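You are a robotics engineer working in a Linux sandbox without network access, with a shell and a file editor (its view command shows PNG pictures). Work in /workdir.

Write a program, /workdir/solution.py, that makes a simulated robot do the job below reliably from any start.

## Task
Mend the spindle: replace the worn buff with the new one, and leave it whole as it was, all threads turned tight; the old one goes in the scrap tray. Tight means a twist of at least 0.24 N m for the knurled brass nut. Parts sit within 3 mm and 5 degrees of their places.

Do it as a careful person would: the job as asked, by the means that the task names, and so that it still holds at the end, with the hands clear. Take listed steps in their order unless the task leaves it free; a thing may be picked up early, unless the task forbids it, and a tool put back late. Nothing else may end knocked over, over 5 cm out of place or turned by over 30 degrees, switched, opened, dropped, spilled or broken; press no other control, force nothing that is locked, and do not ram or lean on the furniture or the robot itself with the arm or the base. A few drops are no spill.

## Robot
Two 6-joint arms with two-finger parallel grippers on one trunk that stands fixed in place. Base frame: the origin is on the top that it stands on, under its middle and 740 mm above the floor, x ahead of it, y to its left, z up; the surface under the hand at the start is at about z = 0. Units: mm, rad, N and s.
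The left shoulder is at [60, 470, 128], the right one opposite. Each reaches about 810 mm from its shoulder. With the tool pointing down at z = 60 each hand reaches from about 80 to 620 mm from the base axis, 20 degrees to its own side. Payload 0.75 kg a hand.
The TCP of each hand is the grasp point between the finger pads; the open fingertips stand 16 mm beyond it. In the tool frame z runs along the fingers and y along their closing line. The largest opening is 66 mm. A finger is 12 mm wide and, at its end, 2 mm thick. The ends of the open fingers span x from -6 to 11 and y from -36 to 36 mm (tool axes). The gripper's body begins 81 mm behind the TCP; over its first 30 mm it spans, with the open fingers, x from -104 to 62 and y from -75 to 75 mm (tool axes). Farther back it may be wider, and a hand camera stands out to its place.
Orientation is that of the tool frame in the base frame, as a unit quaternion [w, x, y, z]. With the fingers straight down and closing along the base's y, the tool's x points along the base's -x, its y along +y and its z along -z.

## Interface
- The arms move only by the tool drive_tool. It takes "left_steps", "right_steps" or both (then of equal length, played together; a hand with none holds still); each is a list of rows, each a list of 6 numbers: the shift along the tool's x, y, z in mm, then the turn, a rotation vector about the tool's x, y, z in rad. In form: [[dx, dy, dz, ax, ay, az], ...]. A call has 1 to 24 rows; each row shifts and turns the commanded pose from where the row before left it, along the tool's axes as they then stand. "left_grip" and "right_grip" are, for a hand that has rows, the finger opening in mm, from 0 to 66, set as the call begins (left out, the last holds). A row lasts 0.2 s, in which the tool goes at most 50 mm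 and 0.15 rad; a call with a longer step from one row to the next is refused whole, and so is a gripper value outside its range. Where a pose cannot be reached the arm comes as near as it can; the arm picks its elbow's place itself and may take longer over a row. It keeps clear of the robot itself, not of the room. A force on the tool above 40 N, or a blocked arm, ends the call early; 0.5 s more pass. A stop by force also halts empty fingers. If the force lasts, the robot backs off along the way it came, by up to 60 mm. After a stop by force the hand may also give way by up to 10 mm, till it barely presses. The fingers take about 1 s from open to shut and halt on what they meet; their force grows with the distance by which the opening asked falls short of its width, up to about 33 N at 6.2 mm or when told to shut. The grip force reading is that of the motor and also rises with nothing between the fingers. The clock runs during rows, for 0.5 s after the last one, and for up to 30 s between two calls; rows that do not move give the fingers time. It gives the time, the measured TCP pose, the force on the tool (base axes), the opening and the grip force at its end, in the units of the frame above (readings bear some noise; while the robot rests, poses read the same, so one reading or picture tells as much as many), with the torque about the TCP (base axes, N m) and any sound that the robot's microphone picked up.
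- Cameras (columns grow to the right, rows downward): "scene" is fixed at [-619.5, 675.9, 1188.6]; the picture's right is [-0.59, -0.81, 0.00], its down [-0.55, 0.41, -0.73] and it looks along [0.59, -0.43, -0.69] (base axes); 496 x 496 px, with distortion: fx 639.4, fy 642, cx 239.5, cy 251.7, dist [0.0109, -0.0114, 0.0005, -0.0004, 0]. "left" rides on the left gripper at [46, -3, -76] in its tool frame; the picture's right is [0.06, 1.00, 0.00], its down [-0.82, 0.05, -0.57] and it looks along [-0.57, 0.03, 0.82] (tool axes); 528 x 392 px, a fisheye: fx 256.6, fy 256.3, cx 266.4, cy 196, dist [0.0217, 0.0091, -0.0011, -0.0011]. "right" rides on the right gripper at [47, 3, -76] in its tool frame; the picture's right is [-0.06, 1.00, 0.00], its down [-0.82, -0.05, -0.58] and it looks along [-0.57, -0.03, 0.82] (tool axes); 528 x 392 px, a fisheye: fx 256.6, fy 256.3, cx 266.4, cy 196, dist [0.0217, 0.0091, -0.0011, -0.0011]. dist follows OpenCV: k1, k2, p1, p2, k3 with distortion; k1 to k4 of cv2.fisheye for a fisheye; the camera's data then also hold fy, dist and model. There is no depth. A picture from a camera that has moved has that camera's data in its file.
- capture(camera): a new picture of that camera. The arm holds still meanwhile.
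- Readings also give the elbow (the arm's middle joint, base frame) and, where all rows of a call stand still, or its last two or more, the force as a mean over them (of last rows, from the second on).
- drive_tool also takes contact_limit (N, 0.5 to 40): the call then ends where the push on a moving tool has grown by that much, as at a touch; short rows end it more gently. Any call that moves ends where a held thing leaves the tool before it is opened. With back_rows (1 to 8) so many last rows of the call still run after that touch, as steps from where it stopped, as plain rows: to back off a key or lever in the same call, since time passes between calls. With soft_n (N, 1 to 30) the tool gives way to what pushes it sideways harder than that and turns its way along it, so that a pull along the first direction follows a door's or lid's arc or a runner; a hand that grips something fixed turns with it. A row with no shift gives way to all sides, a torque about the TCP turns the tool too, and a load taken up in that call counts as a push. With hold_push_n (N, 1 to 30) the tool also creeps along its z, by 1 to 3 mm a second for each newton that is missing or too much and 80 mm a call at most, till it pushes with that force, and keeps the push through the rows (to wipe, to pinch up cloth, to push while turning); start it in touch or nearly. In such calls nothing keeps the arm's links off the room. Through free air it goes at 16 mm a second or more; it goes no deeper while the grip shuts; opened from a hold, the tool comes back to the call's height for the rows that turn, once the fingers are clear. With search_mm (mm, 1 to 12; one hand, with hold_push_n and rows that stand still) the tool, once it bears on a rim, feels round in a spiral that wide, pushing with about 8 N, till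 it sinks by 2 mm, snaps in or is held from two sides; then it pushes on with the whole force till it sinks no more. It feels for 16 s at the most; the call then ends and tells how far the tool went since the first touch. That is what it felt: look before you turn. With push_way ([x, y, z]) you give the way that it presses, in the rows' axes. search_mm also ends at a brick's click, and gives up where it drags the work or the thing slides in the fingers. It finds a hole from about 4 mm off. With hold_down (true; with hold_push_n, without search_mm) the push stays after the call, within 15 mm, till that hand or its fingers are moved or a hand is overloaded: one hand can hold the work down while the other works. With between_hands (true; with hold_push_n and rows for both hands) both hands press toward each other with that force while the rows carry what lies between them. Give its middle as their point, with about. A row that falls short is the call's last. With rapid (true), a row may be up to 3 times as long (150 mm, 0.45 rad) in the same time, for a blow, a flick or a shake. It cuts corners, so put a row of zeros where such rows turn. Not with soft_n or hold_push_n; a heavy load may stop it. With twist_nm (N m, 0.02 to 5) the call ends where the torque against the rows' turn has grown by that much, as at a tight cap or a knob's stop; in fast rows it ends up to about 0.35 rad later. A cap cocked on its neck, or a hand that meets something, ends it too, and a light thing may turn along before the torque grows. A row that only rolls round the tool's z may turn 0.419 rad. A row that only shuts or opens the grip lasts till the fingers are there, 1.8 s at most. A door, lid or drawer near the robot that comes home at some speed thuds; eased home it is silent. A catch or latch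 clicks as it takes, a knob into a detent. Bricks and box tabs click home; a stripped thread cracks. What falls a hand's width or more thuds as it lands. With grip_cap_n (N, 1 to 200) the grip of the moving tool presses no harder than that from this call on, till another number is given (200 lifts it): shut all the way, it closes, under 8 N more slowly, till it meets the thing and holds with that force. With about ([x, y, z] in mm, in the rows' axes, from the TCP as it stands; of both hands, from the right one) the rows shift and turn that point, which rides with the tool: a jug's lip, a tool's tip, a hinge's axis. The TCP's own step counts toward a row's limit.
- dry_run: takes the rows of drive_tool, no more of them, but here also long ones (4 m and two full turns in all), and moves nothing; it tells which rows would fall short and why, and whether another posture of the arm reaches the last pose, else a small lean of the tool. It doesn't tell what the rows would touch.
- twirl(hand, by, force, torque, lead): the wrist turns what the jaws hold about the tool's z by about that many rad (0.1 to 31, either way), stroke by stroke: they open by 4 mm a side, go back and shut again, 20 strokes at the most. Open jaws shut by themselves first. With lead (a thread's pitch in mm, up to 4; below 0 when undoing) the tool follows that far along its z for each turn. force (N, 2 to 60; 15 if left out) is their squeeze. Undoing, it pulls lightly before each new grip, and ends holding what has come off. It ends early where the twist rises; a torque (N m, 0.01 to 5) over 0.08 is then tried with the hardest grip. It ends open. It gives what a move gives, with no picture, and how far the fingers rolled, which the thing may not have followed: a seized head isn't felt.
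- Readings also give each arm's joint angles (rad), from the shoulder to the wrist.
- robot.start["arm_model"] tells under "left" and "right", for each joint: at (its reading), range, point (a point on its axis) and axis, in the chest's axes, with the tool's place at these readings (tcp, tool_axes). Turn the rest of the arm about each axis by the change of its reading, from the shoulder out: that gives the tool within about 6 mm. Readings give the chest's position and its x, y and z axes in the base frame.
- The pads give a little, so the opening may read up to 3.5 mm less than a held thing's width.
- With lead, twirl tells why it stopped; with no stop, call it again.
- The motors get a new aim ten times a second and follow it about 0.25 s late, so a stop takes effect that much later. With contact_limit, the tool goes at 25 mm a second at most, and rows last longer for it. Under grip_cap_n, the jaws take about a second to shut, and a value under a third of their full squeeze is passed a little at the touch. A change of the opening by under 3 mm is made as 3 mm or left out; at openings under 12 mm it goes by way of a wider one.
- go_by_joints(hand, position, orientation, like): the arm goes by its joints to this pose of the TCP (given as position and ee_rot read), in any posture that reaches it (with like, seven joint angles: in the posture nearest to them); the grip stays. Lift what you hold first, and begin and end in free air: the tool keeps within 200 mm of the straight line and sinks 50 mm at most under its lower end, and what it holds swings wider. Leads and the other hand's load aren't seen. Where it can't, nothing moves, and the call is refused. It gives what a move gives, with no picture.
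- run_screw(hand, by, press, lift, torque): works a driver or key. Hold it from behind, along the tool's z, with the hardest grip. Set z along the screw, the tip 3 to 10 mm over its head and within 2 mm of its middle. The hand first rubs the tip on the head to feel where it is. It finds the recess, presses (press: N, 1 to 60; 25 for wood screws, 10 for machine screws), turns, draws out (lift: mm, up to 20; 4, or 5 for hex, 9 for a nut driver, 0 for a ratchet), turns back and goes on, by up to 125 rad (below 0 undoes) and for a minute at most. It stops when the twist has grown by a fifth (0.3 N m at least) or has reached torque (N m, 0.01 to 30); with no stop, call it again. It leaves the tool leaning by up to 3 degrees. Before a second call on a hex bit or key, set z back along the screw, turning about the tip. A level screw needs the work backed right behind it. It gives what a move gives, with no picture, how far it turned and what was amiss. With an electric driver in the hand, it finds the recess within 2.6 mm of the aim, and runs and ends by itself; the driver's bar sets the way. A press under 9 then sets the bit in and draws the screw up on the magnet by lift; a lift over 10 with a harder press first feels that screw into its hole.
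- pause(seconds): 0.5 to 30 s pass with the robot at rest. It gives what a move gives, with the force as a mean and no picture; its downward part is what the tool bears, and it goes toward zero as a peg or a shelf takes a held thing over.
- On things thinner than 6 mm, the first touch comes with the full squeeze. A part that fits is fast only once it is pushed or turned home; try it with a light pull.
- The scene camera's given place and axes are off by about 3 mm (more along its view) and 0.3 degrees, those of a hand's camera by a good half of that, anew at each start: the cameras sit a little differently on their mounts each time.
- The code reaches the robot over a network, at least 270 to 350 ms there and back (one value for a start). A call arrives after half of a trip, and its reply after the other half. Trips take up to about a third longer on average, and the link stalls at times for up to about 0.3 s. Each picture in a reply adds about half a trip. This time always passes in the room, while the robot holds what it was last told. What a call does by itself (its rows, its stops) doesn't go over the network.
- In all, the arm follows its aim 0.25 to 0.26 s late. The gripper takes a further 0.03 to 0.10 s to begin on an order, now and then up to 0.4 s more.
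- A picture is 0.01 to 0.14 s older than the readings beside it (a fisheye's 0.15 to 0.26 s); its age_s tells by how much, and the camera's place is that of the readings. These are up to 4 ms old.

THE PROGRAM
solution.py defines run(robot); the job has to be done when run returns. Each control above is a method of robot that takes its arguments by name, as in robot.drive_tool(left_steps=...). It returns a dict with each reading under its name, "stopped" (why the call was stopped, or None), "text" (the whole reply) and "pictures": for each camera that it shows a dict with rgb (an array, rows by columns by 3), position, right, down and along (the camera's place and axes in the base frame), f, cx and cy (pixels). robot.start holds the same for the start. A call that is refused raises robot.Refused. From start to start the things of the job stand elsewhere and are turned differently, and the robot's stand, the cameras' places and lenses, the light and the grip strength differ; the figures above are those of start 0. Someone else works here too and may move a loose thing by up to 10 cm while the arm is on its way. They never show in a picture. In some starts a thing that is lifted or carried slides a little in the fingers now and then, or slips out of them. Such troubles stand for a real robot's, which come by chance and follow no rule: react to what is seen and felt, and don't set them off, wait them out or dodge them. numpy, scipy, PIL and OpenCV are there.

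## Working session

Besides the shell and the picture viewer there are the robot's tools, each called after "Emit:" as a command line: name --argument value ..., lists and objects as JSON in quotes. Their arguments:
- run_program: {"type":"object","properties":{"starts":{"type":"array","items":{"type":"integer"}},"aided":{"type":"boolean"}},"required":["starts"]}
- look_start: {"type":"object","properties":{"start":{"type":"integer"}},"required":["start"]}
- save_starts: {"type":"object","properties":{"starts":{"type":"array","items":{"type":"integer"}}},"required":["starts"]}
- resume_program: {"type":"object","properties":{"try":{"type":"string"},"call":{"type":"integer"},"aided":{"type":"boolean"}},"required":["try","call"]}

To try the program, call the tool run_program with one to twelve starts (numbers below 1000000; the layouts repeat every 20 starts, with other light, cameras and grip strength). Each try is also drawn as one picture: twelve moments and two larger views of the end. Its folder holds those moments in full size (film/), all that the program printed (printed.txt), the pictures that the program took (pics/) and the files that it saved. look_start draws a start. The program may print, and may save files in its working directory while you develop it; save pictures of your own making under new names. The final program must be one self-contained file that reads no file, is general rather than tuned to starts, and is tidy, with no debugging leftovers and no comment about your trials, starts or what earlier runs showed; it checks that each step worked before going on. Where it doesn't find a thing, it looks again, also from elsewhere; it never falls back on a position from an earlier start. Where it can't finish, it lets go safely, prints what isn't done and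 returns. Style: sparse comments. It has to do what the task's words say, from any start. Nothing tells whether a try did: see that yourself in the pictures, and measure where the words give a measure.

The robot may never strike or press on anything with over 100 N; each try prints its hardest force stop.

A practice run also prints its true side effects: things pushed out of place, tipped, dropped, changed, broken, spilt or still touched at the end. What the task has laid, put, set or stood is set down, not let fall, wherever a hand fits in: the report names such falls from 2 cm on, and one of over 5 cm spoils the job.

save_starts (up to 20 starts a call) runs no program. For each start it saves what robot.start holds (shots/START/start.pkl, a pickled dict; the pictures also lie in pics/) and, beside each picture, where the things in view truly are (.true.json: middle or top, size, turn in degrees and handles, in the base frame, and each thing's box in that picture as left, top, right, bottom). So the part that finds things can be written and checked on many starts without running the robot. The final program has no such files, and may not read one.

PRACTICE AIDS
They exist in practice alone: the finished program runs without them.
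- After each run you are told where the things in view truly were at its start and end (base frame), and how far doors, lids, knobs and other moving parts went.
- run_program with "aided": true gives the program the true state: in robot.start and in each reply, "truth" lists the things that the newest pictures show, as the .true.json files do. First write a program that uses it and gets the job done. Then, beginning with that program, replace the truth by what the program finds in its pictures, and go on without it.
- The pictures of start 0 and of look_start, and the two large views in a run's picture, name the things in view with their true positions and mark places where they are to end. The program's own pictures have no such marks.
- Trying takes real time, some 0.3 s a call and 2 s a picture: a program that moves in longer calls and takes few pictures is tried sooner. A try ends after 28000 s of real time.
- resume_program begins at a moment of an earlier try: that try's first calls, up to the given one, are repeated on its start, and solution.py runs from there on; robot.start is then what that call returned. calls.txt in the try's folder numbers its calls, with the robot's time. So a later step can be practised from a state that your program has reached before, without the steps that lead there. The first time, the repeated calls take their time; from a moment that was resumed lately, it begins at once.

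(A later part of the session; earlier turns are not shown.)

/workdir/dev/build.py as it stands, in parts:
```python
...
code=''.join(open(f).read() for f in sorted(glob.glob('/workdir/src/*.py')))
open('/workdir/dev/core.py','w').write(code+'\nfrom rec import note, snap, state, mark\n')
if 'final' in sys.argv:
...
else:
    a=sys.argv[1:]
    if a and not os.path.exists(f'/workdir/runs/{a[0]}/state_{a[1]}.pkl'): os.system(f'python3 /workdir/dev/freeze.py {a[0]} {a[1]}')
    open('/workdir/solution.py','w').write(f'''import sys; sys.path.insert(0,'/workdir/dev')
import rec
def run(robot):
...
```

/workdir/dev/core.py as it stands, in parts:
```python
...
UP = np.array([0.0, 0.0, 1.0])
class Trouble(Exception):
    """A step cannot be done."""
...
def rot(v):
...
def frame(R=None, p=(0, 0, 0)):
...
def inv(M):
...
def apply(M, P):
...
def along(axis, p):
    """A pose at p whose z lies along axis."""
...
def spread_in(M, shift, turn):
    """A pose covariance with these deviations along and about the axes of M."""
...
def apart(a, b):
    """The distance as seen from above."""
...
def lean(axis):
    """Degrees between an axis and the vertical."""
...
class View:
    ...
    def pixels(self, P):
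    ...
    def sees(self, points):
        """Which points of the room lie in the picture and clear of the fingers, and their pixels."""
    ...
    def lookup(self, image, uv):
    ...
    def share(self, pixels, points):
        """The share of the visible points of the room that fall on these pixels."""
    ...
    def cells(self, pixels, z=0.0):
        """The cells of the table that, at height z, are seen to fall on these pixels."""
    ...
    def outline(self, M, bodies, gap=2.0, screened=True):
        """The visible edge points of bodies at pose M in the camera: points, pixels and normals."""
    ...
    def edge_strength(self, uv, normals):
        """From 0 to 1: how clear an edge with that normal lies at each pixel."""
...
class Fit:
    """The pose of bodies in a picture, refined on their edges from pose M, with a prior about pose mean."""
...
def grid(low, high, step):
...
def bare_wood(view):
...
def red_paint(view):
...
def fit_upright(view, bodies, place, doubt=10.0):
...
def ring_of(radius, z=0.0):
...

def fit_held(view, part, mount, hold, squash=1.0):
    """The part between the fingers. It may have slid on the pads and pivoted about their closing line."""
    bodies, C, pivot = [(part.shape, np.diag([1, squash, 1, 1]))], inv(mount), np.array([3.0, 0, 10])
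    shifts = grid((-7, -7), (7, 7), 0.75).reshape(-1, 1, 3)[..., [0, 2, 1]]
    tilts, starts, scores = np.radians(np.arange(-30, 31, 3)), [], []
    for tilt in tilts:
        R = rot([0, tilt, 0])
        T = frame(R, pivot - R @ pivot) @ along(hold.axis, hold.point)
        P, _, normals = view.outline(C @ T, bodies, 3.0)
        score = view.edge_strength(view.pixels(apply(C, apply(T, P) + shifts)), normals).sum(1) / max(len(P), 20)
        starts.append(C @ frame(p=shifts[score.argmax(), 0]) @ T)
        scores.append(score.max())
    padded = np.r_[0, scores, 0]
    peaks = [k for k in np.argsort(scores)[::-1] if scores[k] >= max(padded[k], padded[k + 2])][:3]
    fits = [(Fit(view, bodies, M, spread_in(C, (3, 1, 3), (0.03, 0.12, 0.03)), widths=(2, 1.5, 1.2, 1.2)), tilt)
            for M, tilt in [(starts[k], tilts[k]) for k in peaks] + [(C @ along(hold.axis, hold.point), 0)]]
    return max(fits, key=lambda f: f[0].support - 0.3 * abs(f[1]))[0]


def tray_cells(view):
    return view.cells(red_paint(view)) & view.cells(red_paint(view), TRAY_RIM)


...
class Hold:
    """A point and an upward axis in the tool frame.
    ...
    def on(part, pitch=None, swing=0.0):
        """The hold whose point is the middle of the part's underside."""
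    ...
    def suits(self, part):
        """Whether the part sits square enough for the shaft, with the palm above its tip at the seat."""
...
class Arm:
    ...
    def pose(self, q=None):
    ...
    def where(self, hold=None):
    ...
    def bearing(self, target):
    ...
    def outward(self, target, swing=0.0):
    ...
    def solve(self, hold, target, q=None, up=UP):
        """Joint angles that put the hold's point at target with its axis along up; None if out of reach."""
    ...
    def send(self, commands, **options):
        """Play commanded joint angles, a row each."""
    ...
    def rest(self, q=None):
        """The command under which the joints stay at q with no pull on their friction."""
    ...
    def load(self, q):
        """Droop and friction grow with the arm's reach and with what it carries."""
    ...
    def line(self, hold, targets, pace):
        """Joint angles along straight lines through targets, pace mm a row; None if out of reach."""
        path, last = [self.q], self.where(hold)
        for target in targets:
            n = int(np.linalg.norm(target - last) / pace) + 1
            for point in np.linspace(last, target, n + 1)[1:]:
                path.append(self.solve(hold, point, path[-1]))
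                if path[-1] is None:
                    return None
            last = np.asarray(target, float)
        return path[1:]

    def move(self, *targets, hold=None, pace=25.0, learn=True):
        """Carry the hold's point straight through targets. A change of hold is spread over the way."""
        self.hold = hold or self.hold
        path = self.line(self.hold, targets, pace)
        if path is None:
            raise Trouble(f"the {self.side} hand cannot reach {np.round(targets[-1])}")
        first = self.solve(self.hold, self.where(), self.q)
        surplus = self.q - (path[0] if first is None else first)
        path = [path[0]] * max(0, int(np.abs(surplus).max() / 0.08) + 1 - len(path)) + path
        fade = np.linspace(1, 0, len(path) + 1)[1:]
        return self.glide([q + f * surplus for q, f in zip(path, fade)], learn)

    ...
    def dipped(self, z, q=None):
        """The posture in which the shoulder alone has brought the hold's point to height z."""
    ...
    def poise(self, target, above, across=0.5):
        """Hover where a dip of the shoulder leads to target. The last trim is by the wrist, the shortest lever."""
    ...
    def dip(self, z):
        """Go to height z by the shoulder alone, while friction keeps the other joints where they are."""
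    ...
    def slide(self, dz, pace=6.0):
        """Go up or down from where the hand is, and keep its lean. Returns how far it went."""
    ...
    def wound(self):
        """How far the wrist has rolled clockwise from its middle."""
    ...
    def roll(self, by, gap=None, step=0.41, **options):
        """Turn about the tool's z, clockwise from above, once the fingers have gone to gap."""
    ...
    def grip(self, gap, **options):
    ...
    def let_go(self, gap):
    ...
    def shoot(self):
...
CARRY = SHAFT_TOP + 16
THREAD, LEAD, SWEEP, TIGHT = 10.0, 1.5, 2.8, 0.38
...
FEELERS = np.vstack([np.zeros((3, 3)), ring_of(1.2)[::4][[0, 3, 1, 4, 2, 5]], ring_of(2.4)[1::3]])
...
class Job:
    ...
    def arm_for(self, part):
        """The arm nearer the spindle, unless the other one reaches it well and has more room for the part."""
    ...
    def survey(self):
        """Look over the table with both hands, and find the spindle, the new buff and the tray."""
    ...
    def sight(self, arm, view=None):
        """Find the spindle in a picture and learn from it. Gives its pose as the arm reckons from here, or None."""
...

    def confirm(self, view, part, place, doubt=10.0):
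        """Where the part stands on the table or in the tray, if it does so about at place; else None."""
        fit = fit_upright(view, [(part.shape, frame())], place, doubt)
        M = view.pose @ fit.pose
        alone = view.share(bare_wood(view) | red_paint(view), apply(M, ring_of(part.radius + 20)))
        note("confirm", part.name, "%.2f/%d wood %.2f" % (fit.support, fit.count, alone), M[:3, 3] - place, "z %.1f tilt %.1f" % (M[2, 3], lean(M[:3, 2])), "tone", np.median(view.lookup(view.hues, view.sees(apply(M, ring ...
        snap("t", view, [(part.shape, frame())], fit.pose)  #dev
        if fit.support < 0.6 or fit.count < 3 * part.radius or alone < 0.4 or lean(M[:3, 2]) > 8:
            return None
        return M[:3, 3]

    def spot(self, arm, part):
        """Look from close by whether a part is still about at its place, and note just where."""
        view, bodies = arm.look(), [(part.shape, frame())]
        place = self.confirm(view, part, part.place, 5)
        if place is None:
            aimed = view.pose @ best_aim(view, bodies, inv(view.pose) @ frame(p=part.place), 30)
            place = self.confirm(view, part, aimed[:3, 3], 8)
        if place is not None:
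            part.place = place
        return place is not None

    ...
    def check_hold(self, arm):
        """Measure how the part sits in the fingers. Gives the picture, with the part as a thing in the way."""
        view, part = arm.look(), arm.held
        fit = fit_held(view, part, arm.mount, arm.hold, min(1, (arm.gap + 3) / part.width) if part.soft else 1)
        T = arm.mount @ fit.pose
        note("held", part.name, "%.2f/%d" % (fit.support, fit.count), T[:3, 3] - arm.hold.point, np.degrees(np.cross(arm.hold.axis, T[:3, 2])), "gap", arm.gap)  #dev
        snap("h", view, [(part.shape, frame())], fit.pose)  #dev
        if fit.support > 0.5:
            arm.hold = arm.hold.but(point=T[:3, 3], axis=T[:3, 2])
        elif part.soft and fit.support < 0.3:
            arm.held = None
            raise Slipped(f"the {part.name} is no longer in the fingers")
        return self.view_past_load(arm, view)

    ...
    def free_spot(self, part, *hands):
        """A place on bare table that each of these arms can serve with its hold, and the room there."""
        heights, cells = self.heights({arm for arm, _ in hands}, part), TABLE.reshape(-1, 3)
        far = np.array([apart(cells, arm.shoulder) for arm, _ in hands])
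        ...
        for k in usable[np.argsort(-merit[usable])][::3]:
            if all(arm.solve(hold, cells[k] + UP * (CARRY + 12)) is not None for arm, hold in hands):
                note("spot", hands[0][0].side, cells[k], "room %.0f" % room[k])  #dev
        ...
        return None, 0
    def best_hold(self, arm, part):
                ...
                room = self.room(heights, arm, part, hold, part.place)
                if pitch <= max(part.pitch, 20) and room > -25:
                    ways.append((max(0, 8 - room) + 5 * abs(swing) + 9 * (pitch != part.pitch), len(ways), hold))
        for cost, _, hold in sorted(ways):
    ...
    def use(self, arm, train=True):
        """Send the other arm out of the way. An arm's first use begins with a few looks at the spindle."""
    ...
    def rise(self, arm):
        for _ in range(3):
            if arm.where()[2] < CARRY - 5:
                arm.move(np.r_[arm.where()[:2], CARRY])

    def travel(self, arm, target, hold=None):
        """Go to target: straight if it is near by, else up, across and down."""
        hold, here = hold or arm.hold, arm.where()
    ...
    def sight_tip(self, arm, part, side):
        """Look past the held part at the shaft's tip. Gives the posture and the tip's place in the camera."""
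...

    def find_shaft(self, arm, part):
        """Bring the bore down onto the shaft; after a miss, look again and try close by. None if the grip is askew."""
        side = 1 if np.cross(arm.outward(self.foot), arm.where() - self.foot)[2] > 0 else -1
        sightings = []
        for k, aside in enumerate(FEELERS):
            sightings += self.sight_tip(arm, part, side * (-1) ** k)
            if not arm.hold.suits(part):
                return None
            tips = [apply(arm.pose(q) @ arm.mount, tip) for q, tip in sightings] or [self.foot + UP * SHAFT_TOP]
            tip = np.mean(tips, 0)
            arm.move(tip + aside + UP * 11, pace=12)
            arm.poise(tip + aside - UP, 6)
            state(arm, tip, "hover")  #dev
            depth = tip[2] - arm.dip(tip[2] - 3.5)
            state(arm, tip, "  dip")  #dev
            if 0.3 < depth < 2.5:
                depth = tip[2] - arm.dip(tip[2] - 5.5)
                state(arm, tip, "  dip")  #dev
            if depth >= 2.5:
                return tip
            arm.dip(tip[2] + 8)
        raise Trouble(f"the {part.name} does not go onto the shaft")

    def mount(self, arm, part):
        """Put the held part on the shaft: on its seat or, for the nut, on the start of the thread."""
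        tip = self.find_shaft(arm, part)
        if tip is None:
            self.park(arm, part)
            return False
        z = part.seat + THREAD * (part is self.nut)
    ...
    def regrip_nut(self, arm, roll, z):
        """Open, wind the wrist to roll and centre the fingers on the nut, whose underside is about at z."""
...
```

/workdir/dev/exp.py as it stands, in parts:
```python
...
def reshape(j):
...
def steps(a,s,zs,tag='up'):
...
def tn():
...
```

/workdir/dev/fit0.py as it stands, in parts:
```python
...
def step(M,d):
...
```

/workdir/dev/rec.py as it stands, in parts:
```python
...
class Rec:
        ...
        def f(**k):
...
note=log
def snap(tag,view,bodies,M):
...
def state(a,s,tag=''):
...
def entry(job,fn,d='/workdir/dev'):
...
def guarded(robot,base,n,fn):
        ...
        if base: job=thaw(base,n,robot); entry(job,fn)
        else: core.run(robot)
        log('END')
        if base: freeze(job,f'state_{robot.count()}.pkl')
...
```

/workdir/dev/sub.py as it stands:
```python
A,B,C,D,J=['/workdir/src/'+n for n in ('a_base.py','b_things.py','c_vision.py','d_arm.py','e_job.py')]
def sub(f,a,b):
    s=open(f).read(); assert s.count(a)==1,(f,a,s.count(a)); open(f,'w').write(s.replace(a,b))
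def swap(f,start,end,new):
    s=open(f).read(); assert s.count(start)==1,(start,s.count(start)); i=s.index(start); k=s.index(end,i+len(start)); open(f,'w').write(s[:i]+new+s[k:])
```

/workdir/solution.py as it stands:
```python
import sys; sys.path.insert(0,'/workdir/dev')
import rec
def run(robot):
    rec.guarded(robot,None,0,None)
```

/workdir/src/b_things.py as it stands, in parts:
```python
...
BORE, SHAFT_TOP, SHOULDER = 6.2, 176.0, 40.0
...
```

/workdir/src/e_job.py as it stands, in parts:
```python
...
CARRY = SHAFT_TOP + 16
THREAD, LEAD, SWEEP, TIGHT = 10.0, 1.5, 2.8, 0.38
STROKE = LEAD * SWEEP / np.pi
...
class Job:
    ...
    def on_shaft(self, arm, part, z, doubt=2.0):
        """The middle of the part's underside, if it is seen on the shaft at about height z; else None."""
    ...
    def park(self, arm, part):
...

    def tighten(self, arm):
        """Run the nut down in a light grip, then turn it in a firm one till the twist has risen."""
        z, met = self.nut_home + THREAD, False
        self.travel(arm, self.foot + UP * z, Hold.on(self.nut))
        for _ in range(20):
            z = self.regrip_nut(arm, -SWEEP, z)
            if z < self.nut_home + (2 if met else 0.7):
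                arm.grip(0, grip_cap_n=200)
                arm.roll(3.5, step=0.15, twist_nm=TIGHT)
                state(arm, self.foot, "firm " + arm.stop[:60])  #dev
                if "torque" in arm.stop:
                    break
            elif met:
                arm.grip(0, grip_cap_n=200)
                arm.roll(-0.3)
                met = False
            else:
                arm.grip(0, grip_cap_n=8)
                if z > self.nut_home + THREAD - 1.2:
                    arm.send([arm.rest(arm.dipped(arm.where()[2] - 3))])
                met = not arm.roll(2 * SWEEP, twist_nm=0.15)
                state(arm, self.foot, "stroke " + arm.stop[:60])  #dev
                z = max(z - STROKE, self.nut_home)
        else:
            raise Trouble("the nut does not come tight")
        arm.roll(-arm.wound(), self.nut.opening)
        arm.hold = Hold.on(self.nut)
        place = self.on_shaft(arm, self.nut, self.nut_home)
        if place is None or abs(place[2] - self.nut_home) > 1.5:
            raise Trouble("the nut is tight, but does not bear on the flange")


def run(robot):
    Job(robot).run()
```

```bash
cd /workdir && awk '/== tighten/,0' runs/022_start0/trace.txt | cut -c1-220 | tail -30; grep -n "Mz" -r runs/*/trace.txt -l
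```

```text
[418 818s] == tighten
[422 824s] on shaft nut 0.85/115 [  0.11   0.08 173.01] hand [ 0.81  0.06 -0.87] exp 171.2
[425 832s] stroke  [  0.94   0.21 171.52] tilt [-0.2  0.1] gap 35.7 F [-1. -1.  1.] M [0.05 0.11 0.06] q6 2.79
[427 836s] on shaft nut 0.89/116 [ -0.07  -0.2  171.95] hand [0.45 1.56 0.69] exp 171.7
[431 846s] stroke  [  0.28  -0.06 172.48] tilt [ 0.2 -0.1] gap 35.7 F [2. 0. 2.] M [-0.01  0.06  0.1 ] q6 2.82
[433 850s] on shaft nut 0.88/116 [ -0.07  -0.12 170.23] hand [0.02 0.88 1.87] exp 170.6
[438 861s] stroke  [  0.35   0.32 168.8 ] tilt [0.1 0.1] gap 34.3 F [ 2. -1.  3.] M [0.01 0.07 0.06] q6 2.82
[440 866s] on shaft nut 0.92/116 [  0.14   0.17 168.68] hand [ 0.6   0.98 -0.78] exp 168.9
[442 874s] stroke  [  0.54   0.33 166.99] tilt [0.3 0. ] gap 33.2 F [-1. -1.  0.] M [0.   0.02 0.09] q6 2.80
[444 878s] on shaft nut 0.89/116 [  0.16  -0.06 167.23] hand [0.39 0.88 2.39] exp 167.3
[448 888s] stroke  [ -0.07  -0.07 166.87] tilt [-0.1 -0.1] gap 33.2 F [ 5. -0.  0.] M [-0.06  0.04  0.11] q6 2.82
[450 892s] on shaft nut 0.90/115 [  0.13  -0.61 165.6 ] hand [ 0.38 -0.24  3.5 ] exp 165.9
[453 901s] stroke  [  1.04   0.38 165.58] tilt [-0.3 -0.1] gap 33.2 F [ 7. -2.  5.] M [-0.    0.01  0.11] q6 2.82
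[455 905s] on shaft nut 0.91/115 [  0.15   0.02 164.08] hand [-0.43 -0.27  1.41] exp 164.3
[459 917s]   # drive_tool stopped in row 14 (right hand): the torque grew by the amount asked; the commanded pose is []
[460 918s] stroke stopped in row 14 (right hand): the torque grew by the amoun [  2.35   1.18 163.69] tilt [-0.5 -0.2] gap 34.3 F [-6. -0.  0.] M [-0.06 -0.1   0.  ] q6 2.75
[462 922s] on shaft nut 0.86/116 [  0.09  -0.05 162.78] hand [0.47 4.3  1.01] exp 162.7
[466 929s]   # drive_tool stopped in row 3 (right hand): the torque grew by the amount asked; the commanded pose is  []
[467 930s] firm stopped in row 3 (right hand): the torque grew by the amount [  3.36  -1.39 160.3 ] tilt [-0.7 -0.1] gap 33.2 F [-7. -1.  0.] M [ 0.04 -0.2   0.06] q6 -2.66
[469 933s] on shaft nut 0.90/115 [ -0.27  -0.22 162.55] hand [ 2.64  2.31 -1.85] exp 161.2
[471 942s] END
runs/009_start3/trace.txt
runs/012_start17/trace.txt
runs/012_start3/trace.txt
runs/012_start6/trace.txt
runs/019_start3/trace.txt
runs/020_start3/trace.txt
```

```bash
cd /workdir && grep Mz runs/019_start3/trace.txt | cut -d']' -f2- | awk '{printf "%s|", $0} NR%3==0{print ""}' | cut -c1-230; echo; grep Mz runs/020_start3/trace.txt | cut -d']' -f2- | awk '{printf "%s|", $0} NR%3==0{print ""}' | cut -c1-230; cat runs/020_start3/plan.txt; python3 - <<'E'
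import pickle
s,c=pickle.load(open('/workdir/runs/022_start0/calls.pkl','rb'))
for n,k,r in c[464:471]:
    if n=='capture':
        print([t for t in r['truth'] if 'nut' in t['name']])
    elif n=='drive_tool': print(r['text'][:900] if r['stopped'] else '')
E
```

```text
 0 Mz -0.25 q6 1.866 lag -0.833 gap 35.2 | 1 Mz -0.27 q6 1.889 lag -0.836 gap 35.2 133.0| 2 Mz -0.27 q6 1.904 lag -0.831 gap 35.2 |
 3 Mz -0.24 q6 1.931 lag -0.838 gap 35.2 136.0| 4 Mz -0.21 q6 1.948 lag -0.835 gap 35.2 | 5 Mz -0.23 q6 1.966 lag -0.833 gap 35.2 138.0|
 6 Mz -0.27 q6 1.988 lag -0.835 gap 35.2 | 7 Mz -0.21 q6 2.008 lag -0.836 gap 35.2 140.0| 8 Mz -0.17 q6 2.028 lag -0.836 gap 35.2 |
 9 Mz -0.23 q6 2.047 lag -0.835 gap 35.2 142.0| 10 Mz -0.18 q6 2.065 lag -0.832 gap 35.2 | 11 Mz -0.14 q6 2.091 lag -0.839 gap 35.2 145.0|
 12 Mz -0.15 q6 2.107 lag -0.835 gap 35.2 | 13 Mz -0.15 q6 2.125 lag -0.833 gap 35.2 147.0| 0 Mz 0.18 q6 2.128 lag -0.856 gap 35.2 |
 1 Mz 0.18 q6 2.110 lag -0.858 gap 35.2 146.0| 2 Mz 0.18 q6 2.087 lag -0.855 gap 35.2 | 3 Mz 0.18 q6 2.073 lag -0.861 gap 35.2 143.0|
 4 Mz 0.17 q6 2.048 lag -0.856 gap 35.2 | 5 Mz 0.21 q6 2.027 lag -0.856 gap 35.2 141.0| 6 Mz 0.16 q6 2.013 lag -0.862 gap 35.2 |
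 7 Mz 0.2 q6 1.989 lag -0.858 gap 35.2 139.0| 8 Mz 0.23 q6 1.973 lag -0.862 gap 35.2 | 9 Mz 0.23 q6 1.953 lag -0.862 gap 35.2 137.0|
 10 Mz 0.24 q6 1.931 lag -0.860 gap 35.2 | 11 Mz 0.31 q6 1.916 lag -0.865 gap 35.2 135.0| 12 Mz 0.3 q6 1.894 lag -0.863 gap 35.2 |
 13 Mz 0.31 q6 1.881 lag -0.870 gap 35.2 133.0| 14 Mz 0.31 q6 1.850 lag -0.859 gap 35.2 | 15 Mz 0.37 q6 1.833 lag -0.862 gap 35.2 130.0|
 16 Mz 0.44 q6 1.820 lag -0.870 gap 35.2 | 17 Mz 0.42 q6 1.799 lag -0.868 gap 35.2 129.0| 18 Mz 0.4 q6 1.778 lag -0.867 gap 35.2 |
 19 Mz 0.4 q6 1.759 lag -0.868 gap 35.2 128.0| 20 Mz 0.38 q6 1.738 lag -0.866 gap 35.2 | 21 Mz 0.38 q6 1.719 lag -0.867 gap 35.2 127.0|
 22 Mz 0.4 q6 1.700 lag -0.868 gap 35.2 | 23 Mz 0.32 q6 1.680 lag -0.867 gap 35.2 126.0| 24 Mz 0.31 q6 1.653 lag -0.860 gap 35.2 |
 25 Mz 0.31 q6 1.637 lag -0.864 gap 35.2 126.0| 26 Mz 0.3 q6 1.612 lag -0.858 gap 35.2 | 27 Mz 0.27 q6 1.595 lag -0.862 gap 35.0 125.0|
 28 Mz 0.27 q6 1.577 lag -0.864 gap 35.0 | 29 Mz 0.27 q6 1.554 lag -0.861 gap 34.8 125.0|

 0 Mz -0.02 q6 1.505 gap 34.3 | 1 Mz 0.02 q6 1.463 gap 33.7 125.0| 2 Mz 0.08 q6 1.428 gap 33.2 |
 3 Mz 0.09 q6 1.389 gap 33.0 125.0| 4 Mz 0.23 q6 1.356 gap 32.8 | 5 Mz 0.42 q6 1.317 gap 32.8 125.0|
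 6 Mz 0.59 q6 1.280 gap 32.8 | 7 Mz 0.7 q6 1.244 gap 32.8 123.0| 8 Mz 0.78 q6 1.208 gap 32.8 |
 9 Mz 0.75 q6 1.166 gap 33.0 121.0| 10 Mz 0.68 q6 1.128 gap 33.2 | 11 Mz 0.71 q6 1.084 gap 33.4 120.0|
 12 Mz 0.7 q6 1.043 gap 33.7 | 13 Mz 0.71 q6 1.009 gap 33.9 119.0| 14 Mz 0.67 q6 0.971 gap 34.1 |
 15 Mz 0.68 q6 0.928 gap 34.1 118.0| 16 Mz 0.7 q6 0.890 gap 34.3 | 17 Mz 0.23 q6 0.832 gap 34.1 117.0|
 18 Mz 0.31 q6 0.794 gap 33.4 | 19 Mz 0.36 q6 0.753 gap 33.0 116.0| 20 Mz 0.45 q6 0.712 gap 32.6 |
 21 Mz 0.48 q6 0.677 gap 32.1 116.0| 22 Mz 0.57 q6 0.639 gap 31.9 | 23 Mz 0.6 q6 0.608 gap 31.7 116.0|
 24 Mz 0.59 q6 0.563 gap 31.5 | 25 Mz 0.66 q6 0.522 gap 31.2 115.0| 26 Mz 0.18 q6 0.468 gap 31.2 |
 27 Mz 0.19 q6 0.430 gap 31.0 110.0| 28 Mz 0.2 q6 0.388 gap 30.8 | 29 Mz 0.13 q6 0.352 gap 30.8 105.0|
 30 Mz 0.46 q6 0.322 gap 30.8 | 31 Mz 0.17 q6 0.270 gap 30.8 100.0| 32 Mz 0.12 q6 0.228 gap 30.8 |
 33 Mz 0.11 q6 0.188 gap 30.8 95.0| 34 Mz 0.13 q6 0.146 gap 30.8 | 35 Mz 0.26 q6 0.114 gap 30.6 91.0|
 36 Mz 0.32 q6 0.073 gap 30.6 | 37 Mz 0.36 q6 0.038 gap 30.6 86.0| 38 Mz 0.59 q6 -0.001 gap 30.6 |
 39 Mz 0.62 q6 -0.033 gap 30.6 83.0| 0 Mz -0.21 q6 -0.033 gap 30.8 | 1 Mz -0.3 q6 0.008 gap 31.0 83.0|
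 2 Mz -0.45 q6 0.042 gap 31.0 | 3 Mz -0.37 q6 0.079 gap 31.2 83.0| 4 Mz -0.53 q6 0.119 gap 31.5 |
 5 Mz -0.23 q6 0.166 gap 31.2 84.0| 6 Mz -0.3 q6 0.207 gap 30.6 | 7 Mz -0.3 q6 0.242 gap 30.1 84.0|
 8 Mz -0.35 q6 0.289 gap 29.7 | 9 Mz -0.36 q6 0.317 gap 29.7 84.0| 10 Mz -0.36 q6 0.360 gap 29.3 |
 11 Mz -0.51 q6 0.398 gap 29.3 86.0| 12 Mz -0.52 q6 0.436 gap 29.0 | 13 Mz -0.62 q6 0.468 gap 28.8 87.0|
 14 Mz -0.59 q6 0.513 gap 28.8 | 15 Mz -0.45 q6 0.554 gap 28.6 89.0|
('019_start3', 193, 'nut3')
clock: 929.0
left_position: [293.5, 407.6, 329.1]
left_ee_rot: [0.004, 0.129, 0.992, 0.0]
left_wrist_force: [-0.1, -0.3, -1.1]
left_moment: [0.0, 0.02, -0.01]
left_finger_gap: 62.3
left_gripper_force: 0.0
left_joint angles: [0.262, -0.337, 0.0, 1.576, -0.002, 1.897, 0.003]
left_elbow: [18.2, 480.9, 431.1]
right_position: [262.2, 0.1, 178.0]
right_ee_rot: [-0.011, 0.945, 0.328, -0.01]
right_wrist_force: [1.5, 6.1, 0.0]
right_moment: [-0.08, -0.02, -0.24]
right_finger_gap: 33.2
right_gripper_force: 32.6
right_joint angles: [1.152, 0.574, 0.0, 0.897, 0.03, 1.669, -2.655]
right_elbow: [145.9, -275.0, 348.2]
right joints allow a turn about the tool's z of: [5.585, -0.349]
chest position: [-0.1, -0.0, 127.9]
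chest axes: [[1.0, 0.0, 0.0], [0.0, 1.0, 0.0], [0.0, 0.0, 1.0]]
stopped in row 3 (right hand): the torque grew by the amount asked; the commanded pose is now the measured one

[{'name': 'knurled brass nut', 'centre': [260.0, 0.0, 170.0], 'size': [36.0, 36.0, 16.0], 'yaw': 114.0, 'tilt': 0, 'foot_top_z': [162.0, 178.0]}]
```

```bash
cd /workdir && python3 - <<'E'
import sys; sys.path.insert(0,'dev')
from sub import *
# reach limits
sub(J,'''        for _ in range(3):
            if arm.where()[2] < CARRY - 5:
                arm.move(np.r_[arm.where()[:2], CARRY])
''','''        for _ in range(3):
            here = arm.where()
            if here[2] < CARRY - 5:
                above = [np.r_[here[:2], CARRY] - back * arm.outward(here) for back in (0, 15, 30, 60)]
                arm.move(next((p for p in above if arm.solve(arm.hold, p, arm.q) is not None), above[-1]))
''')
sub(J,'''            if all(arm.solve(hold, cells[k] + UP * (CARRY + 12)) is not None for arm, hold in hands):''',
'''            if all(arm.solve(hold, cells[k] + UP * CARRY + 20 * arm.outward(cells[k])) is not None for arm, hold in hands):''')
swap(D,'''        path, last = [self.q], self.where(hold)
''','''
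    def move(''','''        path, last = [self.q], self.where(hold)
        for target in targets:
            n = int(np.linalg.norm(target - last) / pace) + 1
            for point in np.linspace(last, target, n + 1)[1:]:
                q = self.solve(hold, point, path[-1])
                q = self.solve(hold, point) if q is None else q
                path += [] if q is None else [q]
            if q is None:
                return None
            last = np.asarray(target, float)
        return path[1:]
''')
sub(J,'''                if pitch <= max(part.pitch, 20) and room > -25:
                    ways.append((max(0, 8 - room) + 5 * abs(swing) + 9 * (pitch != part.pitch), len(ways), hold))''',
'''                if (pitch <= 20 or pitch == part.pitch and not swing) and room > -25:
                    ways.append((max(0, 8 - room) + 8 * abs(swing) + 4 * (pitch != part.pitch), len(ways), hold))''')
# ring of bare table only when searching
swap(J,'''    def confirm(self, view, part, place, doubt=10.0):''','''    def spot(self''','''    def confirm(self, view, part, place, doubt=10.0):
        """Where the part stands on the table or in the tray, if it does so about at place; else None."""
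        fit = fit_upright(view, [(part.shape, frame())], place, doubt)
        M = view.pose @ fit.pose
        alone = view.share(bare_wood(view) | red_paint(view), apply(M, ring_of(part.radius + 20)))
        note("confirm", part.name, "%.2f/%d wood %.2f" % (fit.support, fit.count, alone), M[:3, 3] - place, "z %.1f tilt %.1f" % (M[2, 3], lean(M[:3, 2])), "tone", np.median(view.lookup(view.hues, view.sees(apply(M, ring_of(part.radius - 6, part.shape.steps[0, 3])))[1]), 0)) if fit.support > 0.4 or doubt < 10 else 0  #dev
        snap("t", view, [(part.shape, frame())], fit.pose)  #dev
        close = np.linalg.norm(fit.pose[:3, 3]) < 200
        if fit.support < 0.6 or fit.count < 3 * part.radius or alone < 0.4 and not close or lean(M[:3, 2]) > 8:
            return None
        return M[:3, 3]

''')
# squash search
swap(C,'def fit_held(','def tray_cells','''def fit_held(view, part, mount, hold):
    """The part between the fingers. It may have slid on the pads, pivoted about their closing line, or be squashed."""
    shapes = [[(part.shape, np.diag([1, s, 1, 1]))] for s in ((0.96, 0.92, 0.94, 0.98, 1) if part.soft else [1])]
    C, pivot = inv(mount), np.array([3.0, 0, 10])
    shifts = grid((-7, -7), (7, 7), 0.75).reshape(-1, 1, 3)[..., [0, 2, 1]]
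    tilts, starts, scores = np.radians(np.arange(-30, 31, 3)), [], []
    for tilt in tilts:
        R = rot([0, tilt, 0])
        T = frame(R, pivot - R @ pivot) @ along(hold.axis, hold.point)
        P, _, normals = view.outline(C @ T, shapes[0], 3.0)
        score = view.edge_strength(view.pixels(apply(C, apply(T, P) + shifts)), normals).sum(1) / max(len(P), 20)
        starts.append(C @ frame(p=shifts[score.argmax(), 0]) @ T)
        scores.append(score.max())
    padded = np.r_[0, scores, 0]
    peaks = [k for k in np.argsort(scores)[::-1] if scores[k] >= max(padded[k], padded[k + 2])][:3]
    guesses = [(starts[k], tilts[k]) for k in peaks] + [(C @ along(hold.axis, hold.point), 0)]
    fits = [(Fit(view, bodies, M, spread_in(C, (3, 1, 3), (0.03, 0.12, 0.03)), widths=(2, 1.5, 1.2, 1.2)), tilt)
            for M, tilt in guesses for bodies in shapes]
    return max(fits, key=lambda f: f[0].support - 0.3 * abs(f[1]))[0]


''')
sub(J,"fit_held(view, part, arm.mount, arm.hold, min(1, (arm.gap + 3) / part.width) if part.soft else 1)","fit_held(view, part, arm.mount, arm.hold)")
swap(J,'''    def find_shaft(self''','''    def mount(self''','''    def find_shaft(self, arm, part):
        """Bring the bore down onto the shaft; after a miss, look again and try close by. None if the grip is askew."""
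        out = arm.outward(self.foot)
        side = 1 if np.cross(out, arm.where() - self.foot)[2] > 0 else -1
        sightings, early = [], 0.0
        for k, feeler in enumerate(FEELERS @ rot(-UP * arm.bearing(self.foot))):
            sightings += self.sight_tip(arm, part, side * (-1) ** k)
            if not arm.hold.suits(part):
                return None
            tips = [apply(arm.pose(q) @ arm.mount, tip) for q, tip in sightings] or [self.foot + UP * SHAFT_TOP]
            seen = np.mean(tips, 0)
            # A touch that comes early shows how far the pictures are off along the line of sight.
            tip = seen + early * (UP - 0.6 * out)
            aim = tip + feeler - 0.4 * out
            arm.move(aim + UP * 11, pace=12)
            arm.poise(aim - UP, 6)
            state(arm, seen, "hover")  #dev
            depth = tip[2] - arm.dip(tip[2] - 3.5)
            state(arm, seen, "  dip")  #dev
            if 0.3 < depth < 2.5:
                depth = tip[2] - arm.dip(tip[2] - 5.5)
                state(arm, seen, "  dip")  #dev
            if depth >= 2.5:
                return tip
            early = np.clip(early - depth, 0, 2.5)
            arm.dip(tip[2] + 8)
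        raise Trouble(f"the {part.name} does not go onto the shaft")

''')
s=open('dev/rec.py').read()
s=s.replace("        else: core.run(robot)\n","        elif fn: entry(core.Job(robot),fn)\n        else: core.run(robot)\n")
open('dev/rec.py','w').write(s)
s=open('dev/build.py').read()
s=s.replace("    a=sys.argv[1:]\n","    a=sys.argv[1:]\n    if len(a)==1: a=['',0,a[0]]\n").replace("if a and not os","if a and a[0] and not os")
open('dev/build.py','w').write(s)
open('dev/exp.py','a').write('''
def steps_(a,n,d,tag):
    out=[]
    for k in range(n):
        a.roll(d); m=a.reply[a.side+'_moment'][2]; w=a.wound(); a.shoot()
        out.append('%.2f/%d/%d/%.1f'%(-m,np.degrees(w),tn()['yaw'],a.gap))
    note(tag,' '.join(out))
def nut4(j):
    j.survey(); nut=j.nut; a=nut.arm=j.arm_for(nut); j.use(a)
    j.travel(a,j.foot+UP*(CARRY-3),Hold.on(nut)); a.grip(nut.opening-6); j.sight(a); a.move(j.foot+UP*162,pace=8)
    j.regrip_nut(a,0,162); note('YAW0',tn()['yaw'],a.side)
    a.grip(0,grip_cap_n=200); note('grip',a.gap,a.reply[a.side+'_gripper_force'])
    steps_(a,14,-.07,'UNDO')
    a.roll(-1.0); j.regrip_nut(a,-SWEEP,162); note('YAW',tn()['yaw'])
    a.grip(0,grip_cap_n=8); a.roll(2*SWEEP,twist_nm=.15); note('LIGHT',a.stop,a.wound(),a.gap)
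    j.regrip_nut(a,-1,162); note('YAW',tn()['yaw'])
    a.grip(0,grip_cap_n=200); note('grip',a.gap,a.reply[a.side+'_gripper_force'])
    a.roll(3.5,step=.15,twist_nm=.38); note('FIRM',a.stop,a.wound(),a.gap)
    j.regrip_nut(a,-1,162); note('YAW',tn()['yaw'])
    a.grip(0,grip_cap_n=200)
    steps_(a,14,-.07,'UNDO')
    j.regrip_nut(a,-1,162); note('YAW',tn()['yaw'])
    a.grip(0,grip_cap_n=200)
    steps_(a,30,.07,'DO')
    j.regrip_nut(a,0,162); note('YAW',tn()['yaw'])
    a.grip(0,grip_cap_n=200)
    steps_(a,16,-.07,'UNDO')
    a.grip(52)
''')
E
python3 dev/build.py nut4; cat solution.py
```

```text
import sys; sys.path.insert(0,'/workdir/dev')
import rec
def run(robot):
    rec.guarded(robot,'',0,'nut4')
```

Emit:
run_program --starts '[0,6,9]' --aided true

```text
start 0: the program ran to its end; ended at 209 s after 203 calls; force stops 0; side effects: none; picture: runs/023_start0/film.png
truly, at the start (base frame, mm): buff middle [104.0, 108.0, 16.0], turned -61.0 degrees; round horsehair brush middle [260.0, 0.0, 88.0], turned -90.0 degrees; felt burnisher middle [260.0, 0.0, 134.0], turned -90.0 degrees; clamping flange middle [260.0, 0.0, 155.0], turned -90.0 degrees; knurled brass nut middle [260.0, 0.0, 170.0], turned -90.0 degrees; worn buff middle [260.0, 0.0, 56.0], turned -90.0 degrees; scrap tray top [270.0, -330.0, 4.0], turned -90.0 degrees; leaflet middle [445.0, 340.0, 133.0], turned -86.0 degrees; scrap tray middle [270.0, -330.0, 18.0], turned -90.0 degrees
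truly, at the end (base frame, mm): buff middle [104.0, 108.0, 16.0], turned -61.0 degrees; round horsehair brush middle [260.0, 0.0, 88.0], turned -91.0 degrees; felt burnisher middle [260.0, 0.0, 134.0], turned -94.0 degrees; clamping flange middle [260.0, 0.0, 155.0], turned -94.0 degrees; knurled brass nut middle [260.0, 0.0, 170.0], turned -75.0 degrees; worn buff middle [260.0, 0.0, 56.0], turned -90.0 degrees; scrap tray top [270.0, -330.0, 4.0], turned -90.0 degrees; leaflet middle [445.0, 340.0, 133.0], turned -86.0 degrees; scrap tray middle [270.0, -330.0, 18.0], turned -90.0 degrees

start 6: the program ran to its end; ended at 221 s after 204 calls; force stops 0; side effects: none; picture: runs/023_start6/film.png
truly, at the start (base frame, mm): buff middle [154.0, 94.0, 16.0], turned -57.0 degrees; round horsehair brush middle [310.0, 50.0, 88.0], turned -90.0 degrees; felt burnisher middle [310.0, 50.0, 134.0], turned -90.0 degrees; clamping flange middle [310.0, 50.0, 155.0], turned -90.0 degrees; knurled brass nut middle [310.0, 50.0, 170.0], turned -90.0 degrees; worn buff middle [310.0, 50.0, 56.0], turned -90.0 degrees; scrap tray top [320.0, -280.0, 4.0], turned -90.0 degrees; scrap tray middle [320.0, -280.0, 18.0], turned -90.0 degrees; leaflet middle [489.0, 301.0, 133.0], turned -92.0 degrees
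truly, at the end (base frame, mm): buff middle [154.0, 94.0, 16.0], turned -57.0 degrees; round horsehair brush middle [310.0, 50.0, 88.0], turned -91.0 degrees; felt burnisher middle [310.0, 50.0, 134.0], turned -91.0 degrees; clamping flange middle [310.0, 50.0, 155.0], turned -92.0 degrees; knurled brass nut middle [310.0, 50.0, 170.0], turned -69.0 degrees; worn buff middle [310.0, 50.0, 56.0], turned -90.0 degrees; scrap tray top [320.0, -280.0, 4.0], turned -90.0 degrees; leaflet middle [489.0, 301.0, 133.0], turned -92.0 degrees; scrap tray middle [320.0, -280.0, 18.0], turned -90.0 degrees

start 9: the program ran to its end; ended at 210 s after 204 calls; force stops 0; side effects: none; picture: runs/023_start9/film.png
truly, at the start (base frame, mm): buff middle [150.0, 192.0, 16.0], turned -58.0 degrees; round horsehair brush middle [160.0, 50.0, 88.0], turned -90.0 degrees; felt burnisher middle [160.0, 50.0, 134.0], turned -90.0 degrees; clamping flange middle [160.0, 50.0, 155.0], turned -90.0 degrees; knurled brass nut middle [160.0, 50.0, 170.0], turned -90.0 degrees; worn buff middle [160.0, 50.0, 56.0], turned -90.0 degrees; scrap tray top [170.0, -280.0, 4.0], turned -90.0 degrees; leaflet middle [443.0, 231.0, 133.0], turned -98.0 degrees; scrap tray middle [170.0, -280.0, 18.0], turned -90.0 degrees
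truly, at the end (base frame, mm): buff middle [150.0, 192.0, 16.0], turned -58.0 degrees; round horsehair brush middle [160.0, 50.0, 88.0], turned -90.0 degrees; felt burnisher middle [160.0, 50.0, 134.0], turned -91.0 degrees; clamping flange middle [160.0, 50.0, 155.0], turned -92.0 degrees; knurled brass nut middle [160.0, 50.0, 170.0], turned -115.0 degrees; worn buff middle [160.0, 50.0, 56.0], turned -90.0 degrees; scrap tray top [170.0, -280.0, 4.0], turned -90.0 degrees; leaflet middle [443.0, 231.0, 133.0], turned -98.0 degrees; scrap tray middle [170.0, -280.0, 18.0], turned -90.0 degrees
```

```bash
cd /workdir && for s in 0 6 9; do echo; grep -E "YAW|UNDO|DO |LIGHT|FIRM|grip " runs/023_start$s/trace.txt | cut -d']' -f2- | cut -c1-640; done
```

```text
 YAW0 -90.0 right
 grip 32.5 33.1
 UNDO 0.09/-3/-86/32.5 0.06/-7/-82/32.5 0.11/-11/-78/32.5 0.16/-15/-75/32.5 0.10/-19/-71/32.5 0.07/-23/-66/32.5 0.11/-27/-62/32.5 0.11/-31/-58/32.5 0.09/-35/-54/32.5 0.12/-39/-50/32.5 0.06/-43/-47/32.5 0.07/-47/-42/32.5 0.10/-51/-38/32.5 0.04/-55/-34/32.5
 YAW 23.0
 LIGHT stopped in row 8 (right hand): the torque grew by the amount asked; the commanded pose is now the measured one -0.5056691570459736 34.6
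 YAW -97.0
 grip 35.0 32.6
 FIRM stopped in row 3 (right hand): the torque grew by the amount asked; the commanded pose is now the measured one -0.6422337391167539 32.5
 YAW -99.0
 UNDO 0.07/-60/-96/35.3 0.09/-64/-91/35.3 0.22/-68/-88/35.3 0.21/-72/-83/35.3 0.17/-76/-79/35.3 0.10/-80/-75/35.3 0.10/-84/-71/35.3 0.11/-88/-67/35.3 0.10/-92/-63/35.3 0.13/-96/-59/35.3 0.07/-100/-55/35.3 0.08/-104/-51/35.3 0.10/-108/-47/35.3 0.12/-112/-43/35.3
 YAW -43.0
 DO -0.06/-54/-45/33.6 -0.10/-50/-48/33.2 -0.11/-46/-52/33.2 -0.06/-42/-55/33.2 -0.10/-38/-59/33.2 -0.07/-34/-63/33.2 -0.08/-30/-67/33.2 -0.14/-26/-71/33.2 -0.07/-22/-75/33.2 -0.11/-18/-75/32.9 -0.11/-14/-79/32.9 -0.17/-10/-83/32.5 -0.21/-6/-87/32.5 -0.30/-2/-90/32.5 -0.37/1/-93/32.5 -0.49/5/-96/32.5 -0.54/8/-98/32.5 -0.69/12/-101/32.9 -0.08/17/-104/32.9 -0.07/21/-108/32.9 -0.31/25/-111/32.9 -0.63/28/-112/33.6 -0.10/34/-117/33.2 -0.07/38/-121/33.2 -0.14/42/-125/33.2 -0.49/45/-128/33.2 -0.49/48/-132/33.2 -0.54/53/-135/33.2 -0.60/56/-135/33.9 -0.09/61/-139/33.9
 YAW -139.0
 UNDO 0.09/-1/-135/32.5 0.12/-6/-131/32.5 0.13/-10/-127/32.5 0.09/-14/-123/32.5 0.10/-18/-119/32.5 0.07/-21/-115/32.5 0.08/-25/-111/32.5 0.05/-29/-107/32.5 0.10/-34/-103/32.5 0.09/-38/-99/32.5 0.07/-42/-95/32.5 0.09/-46/-91/32.5 0.11/-49/-87/32.5 0.09/-53/-83/32.5 0.08/-57/-79/32.5 0.11/-62/-75/32.5

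 YAW0 -90.0 left
 grip 33.7 33.1
 UNDO 0.20/-3/-87/33.7 0.15/-7/-83/33.7 0.15/-11/-78/33.7 0.15/-15/-74/33.7 0.14/-19/-70/33.7 0.09/-23/-66/33.7 0.07/-27/-62/33.7 0.08/-31/-57/33.7 0.06/-35/-53/33.7 0.09/-39/-49/33.7 0.11/-43/-45/33.7 0.07/-47/-41/33.7 0.08/-51/-37/33.7 0.11/-55/-33/33.3
 YAW 25.0
 LIGHT stopped in row 8 (left hand): the torque grew by the amount asked; the commanded pose is now the measured one -0.4580672163599608 33.0
 YAW -100.0
 grip 34.3 33.6
 FIRM stopped in row 4 (left hand): the torque grew by the amount asked; the commanded pose is now the measured one -0.7664117856415791 33.7
 YAW -101.0
 UNDO 0.09/-59/-101/33.7 0.09/-63/-101/33.3 0.11/-67/-97/33.0 0.24/-71/-97/32.6 0.44/-75/-96/32.6 0.34/-79/-93/32.6 0.28/-83/-89/32.6 0.21/-87/-84/32.6 0.20/-91/-80/32.6 0.15/-95/-76/32.6 0.11/-99/-72/32.6 0.14/-103/-69/32.6 0.09/-108/-64/32.6 0.09/-112/-60/32.6
 YAW -60.0
 DO -0.09/-54/-65/33.3 -0.13/-50/-69/33.3 -0.11/-46/-73/33.3 -0.04/-42/-78/33.3 -0.19/-38/-81/33.3 -0.26/-34/-85/33.3 -0.33/-30/-89/33.3 -0.39/-27/-93/33.3 -0.55/-23/-97/33.3 -0.69/-19/-100/33.3 -0.66/-15/-103/33.7 -0.69/-11/-103/34.0 -0.64/-7/-105/34.0 -0.70/-3/-105/34.3 -0.49/0/-106/34.0 -0.55/4/-107/33.7 -0.29/9/-107/32.6 -0.05/13/-111/32.6 -0.24/17/-115/32.6 -0.28/21/-117/32.3 -0.36/25/-118/32.0 -0.16/29/-121/32.0 -0.03/33/-125/32.0 -0.38/37/-128/32.0 -0.55/40/-129/31.6 -0.29/45/-131/31.6 -0.19/49/-135/31.6 -0.60/52/-135/31.3 -0.52/56/-135/30.9 0.21/62/-135/27.2
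 YAW -135.0
 UNDO 0.22/-3/-132/34.0 0.08/-7/-128/34.0 0.09/-11/-124/33.7 0.08/-15/-120/34.0 0.10/-19/-116/34.0 0.12/-23/-111/33.7 0.10/-27/-107/33.7 0.10/-31/-103/33.7 0.10/-35/-98/33.7 0.20/-39/-94/33.7 0.29/-43/-90/33.7 0.07/-47/-85/33.7 0.08/-51/-82/33.7 0.12/-55/-78/33.3 0.07/-59/-74/33.3 0.07/-63/-69/33.3

 YAW0 -90.0 left
 grip 34.1 33.4
 UNDO 0.03/-3/-90/33.3 0.24/-7/-90/32.8 0.11/-11/-86/32.8 0.10/-15/-82/32.8 0.14/-19/-78/32.8 0.08/-23/-74/32.8 0.08/-27/-70/32.8 0.08/-31/-66/32.8 0.10/-35/-62/32.8 0.10/-40/-58/32.8 0.05/-44/-54/32.8 0.07/-47/-50/32.8 0.09/-51/-46/32.8 0.07/-55/-42/32.8
 YAW 15.0
 LIGHT stopped in row 7 (left hand): the torque grew by the amount asked; the commanded pose is now the measured one -0.7350082809634378 33.5
 YAW -98.0
 grip 33.8 32.6
 FIRM stopped in row 4 (left hand): the torque grew by the amount asked; the commanded pose is now the measured one -0.7421917801645543 32.5
 YAW -101.0
 UNDO 0.52/-59/-98/34.8 0.41/-63/-94/34.8 0.31/-67/-90/34.8 0.25/-71/-86/34.8 0.19/-75/-82/34.8 0.17/-79/-78/34.8 0.14/-83/-74/34.8 0.10/-87/-70/34.8 0.12/-92/-66/34.8 0.09/-96/-62/34.8 0.10/-100/-58/34.8 0.09/-104/-54/34.8 0.06/-108/-50/34.8 0.08/-112/-46/34.8
 YAW -46.0
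 DO -0.07/-54/-47/32.8 -0.13/-50/-51/32.8 -0.10/-46/-55/32.8 -0.13/-42/-59/32.8 -0.13/-38/-63/32.8 -0.11/-34/-67/32.8 -0.15/-30/-71/32.8 -0.14/-26/-75/32.8 -0.19/-22/-79/32.8 -0.21/-18/-83/32.8 -0.26/-15/-86/32.8 -0.33/-11/-90/32.8 -0.41/-7/-93/32.8 -0.50/-3/-96/32.8 -0.61/0/-98/32.8 -0.70/4/-101/32.8 -0.49/8/-103/33.0 -0.65/12/-106/33.3 -0.70/16/-106/33.8 -0.68/20/-108/33.8 -0.58/24/-111/33.8 -0.69/28/-112/34.1 -0.06/33/-117/34.1 -0.55/36/-120/34.1 -0.26/41/-120/33.3 -0.09/45/-122/33.0 -0.16/49/-123/32.2 -0.25/53/-123/31.7 -0.26/57/-127/30.2 -0.30/61/-128/29.9
 YAW -128.0
 UNDO 0.28/-1/-128/34.8 0.03/-5/-128/34.3 0.11/-9/-128/33.5 0.13/-13/-128/32.8 0.54/-16/-128/32.8 0.75/-20/-127/33.0 0.72/-24/-127/33.5 0.69/-28/-126/33.8 0.66/-32/-124/34.1 0.60/-36/-124/34.3 0.53/-40/-121/34.3 0.55/-44/-117/34.3 0.33/-49/-117/34.1 0.32/-53/-116/33.5 0.21/-57/-116/32.5 0.04/-61/-115/32.2
```

```bash
cd /workdir
python3 - <<'E'
import sys; sys.path.insert(0,'dev')
from sub import *
sub(J,"THREAD, LEAD, SWEEP, TIGHT = 10.0, 1.5, 2.8, 0.38","THREAD, LEAD, SWEEP, TIGHT = 10.0, 1.5, 2.8, 0.36")
s=open(J).read(); i=s.index('    def tighten(self')
s=s[:i]+'''    def tighten(self, arm):
        """Run the nut down in a light grip, slowly near its seat, then turn it in a firm one till the twist has risen."""
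        z, met = self.nut_home + THREAD, False
        self.travel(arm, self.foot + UP * z, Hold.on(self.nut))
        for _ in range(24):
            z = self.regrip_nut(arm, -SWEEP, z)
            left = z - self.nut_home
            arm.grip(0, grip_cap_n=200 if met else 8)
            if not met:
                if left > THREAD - 1.2:
                    arm.send([arm.rest(arm.dipped(arm.where()[2] - 3))])
                met = not arm.roll(2 * SWEEP, step=0.41 if left > STROKE + 1.2 else 0.08, twist_nm=0.12) or left < 0.5
                state(arm, self.foot, "stroke " + arm.stop[:60])  #dev
                z = max(z - STROKE, self.nut_home)
                continue
            met = False
            if left > 2:
                arm.roll(-0.3)
            elif not arm.roll(0.7, step=0.03, twist_nm=TIGHT) and "torque" in arm.stop:
                state(arm, self.foot, "firm " + arm.stop[:60])  #dev
                break
        else:
            raise Trouble("the nut does not come tight")
        arm.roll(-arm.wound(), self.nut.opening)
        arm.hold = Hold.on(self.nut)
        place = self.on_shaft(arm, self.nut, self.nut_home)
        if place is None or abs(place[2] - self.nut_home) > 1.5:
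            raise Trouble("the nut is tight, but does not bear on the flange")

    # ------------------------------------------------------------ giving up

    def withdraw(self):
        """Set down what is held, open the hand and take it away."""
        arm = self.busy
        if arm is None:
            return
        if arm.held and apart(arm.where(), self.foot) > 15 or arm.held and arm.where()[2] > SHAFT_TOP:
            with suppress(Trouble, self.robot.Refused):
                self.park(arm, arm.held)
        with suppress(Trouble, self.robot.Refused):
            if arm.held:
                arm.slide(-arm.where()[2])
        with suppress(Trouble, self.robot.Refused):
            arm.let_go(66)
            arm.slide(20)
            self.use(None)


def run(robot):
    job = Job(robot)
    try:
        job.run()
    except (Trouble, robot.Refused) as trouble:
        note("FAILED", trouble, where(trouble))  #dev
        print(f"Stopped: {trouble}.")
        print("Not done:", ", ".join([f"{step.__name__} the {part.name}" for step, part in job.steps] + ["tighten the nut"]))
        job.withdraw()
'''
open(J,'w').write(s)
s=open('dev/rec.py').read()
s+='''def where(e):
    import traceback
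    return [(f.name,f.lineno) for f in traceback.extract_tb(e.__traceback__)][1:]
'''
open('dev/rec.py','w').write(s)
s=open('dev/build.py').read().replace("state, mark","state, mark, where")
open('dev/build.py','w').write(s)
open('dev/exp.py','a').write('''
def nut5(j):
    j.survey(); nut=j.nut; a=nut.arm=j.arm_for(nut); j.use(a)
    j.travel(a,j.foot+UP*(CARRY-3),Hold.on(nut)); a.grip(nut.opening-6); j.sight(a); a.move(j.foot+UP*162,pace=8)
    import core
    for back in (5.6,2.3,3.9):
        z=j.regrip_nut(a,SWEEP,162); note('YAW0',tn()['yaw'],a.side)
        if back==5.6: j.nut_home=z
        a.grip(0,grip_cap_n=200)
        steps_(a,6,-.07,'UNDO')
        a.roll(-back+.42); j.regrip_nut(a,0,163); core.THREAD=2.0
        core.THREAD=2.5; j.tighten(a); a.shoot(); note('YAW',tn()['yaw'])
    a.grip(0,grip_cap_n=200)
    steps_(a,6,-.07,'UNDO')
    a.grip(52)
''')
E
sed -i 's/if left > THREAD - 1.2:/if left > 8.8:/' src/e_job.py; python3 dev/build.py nut5; sed -i 's/if left > 8.8:/if left > THREAD - 1.2:/' src/e_job.py
```

```text
(no output)
```

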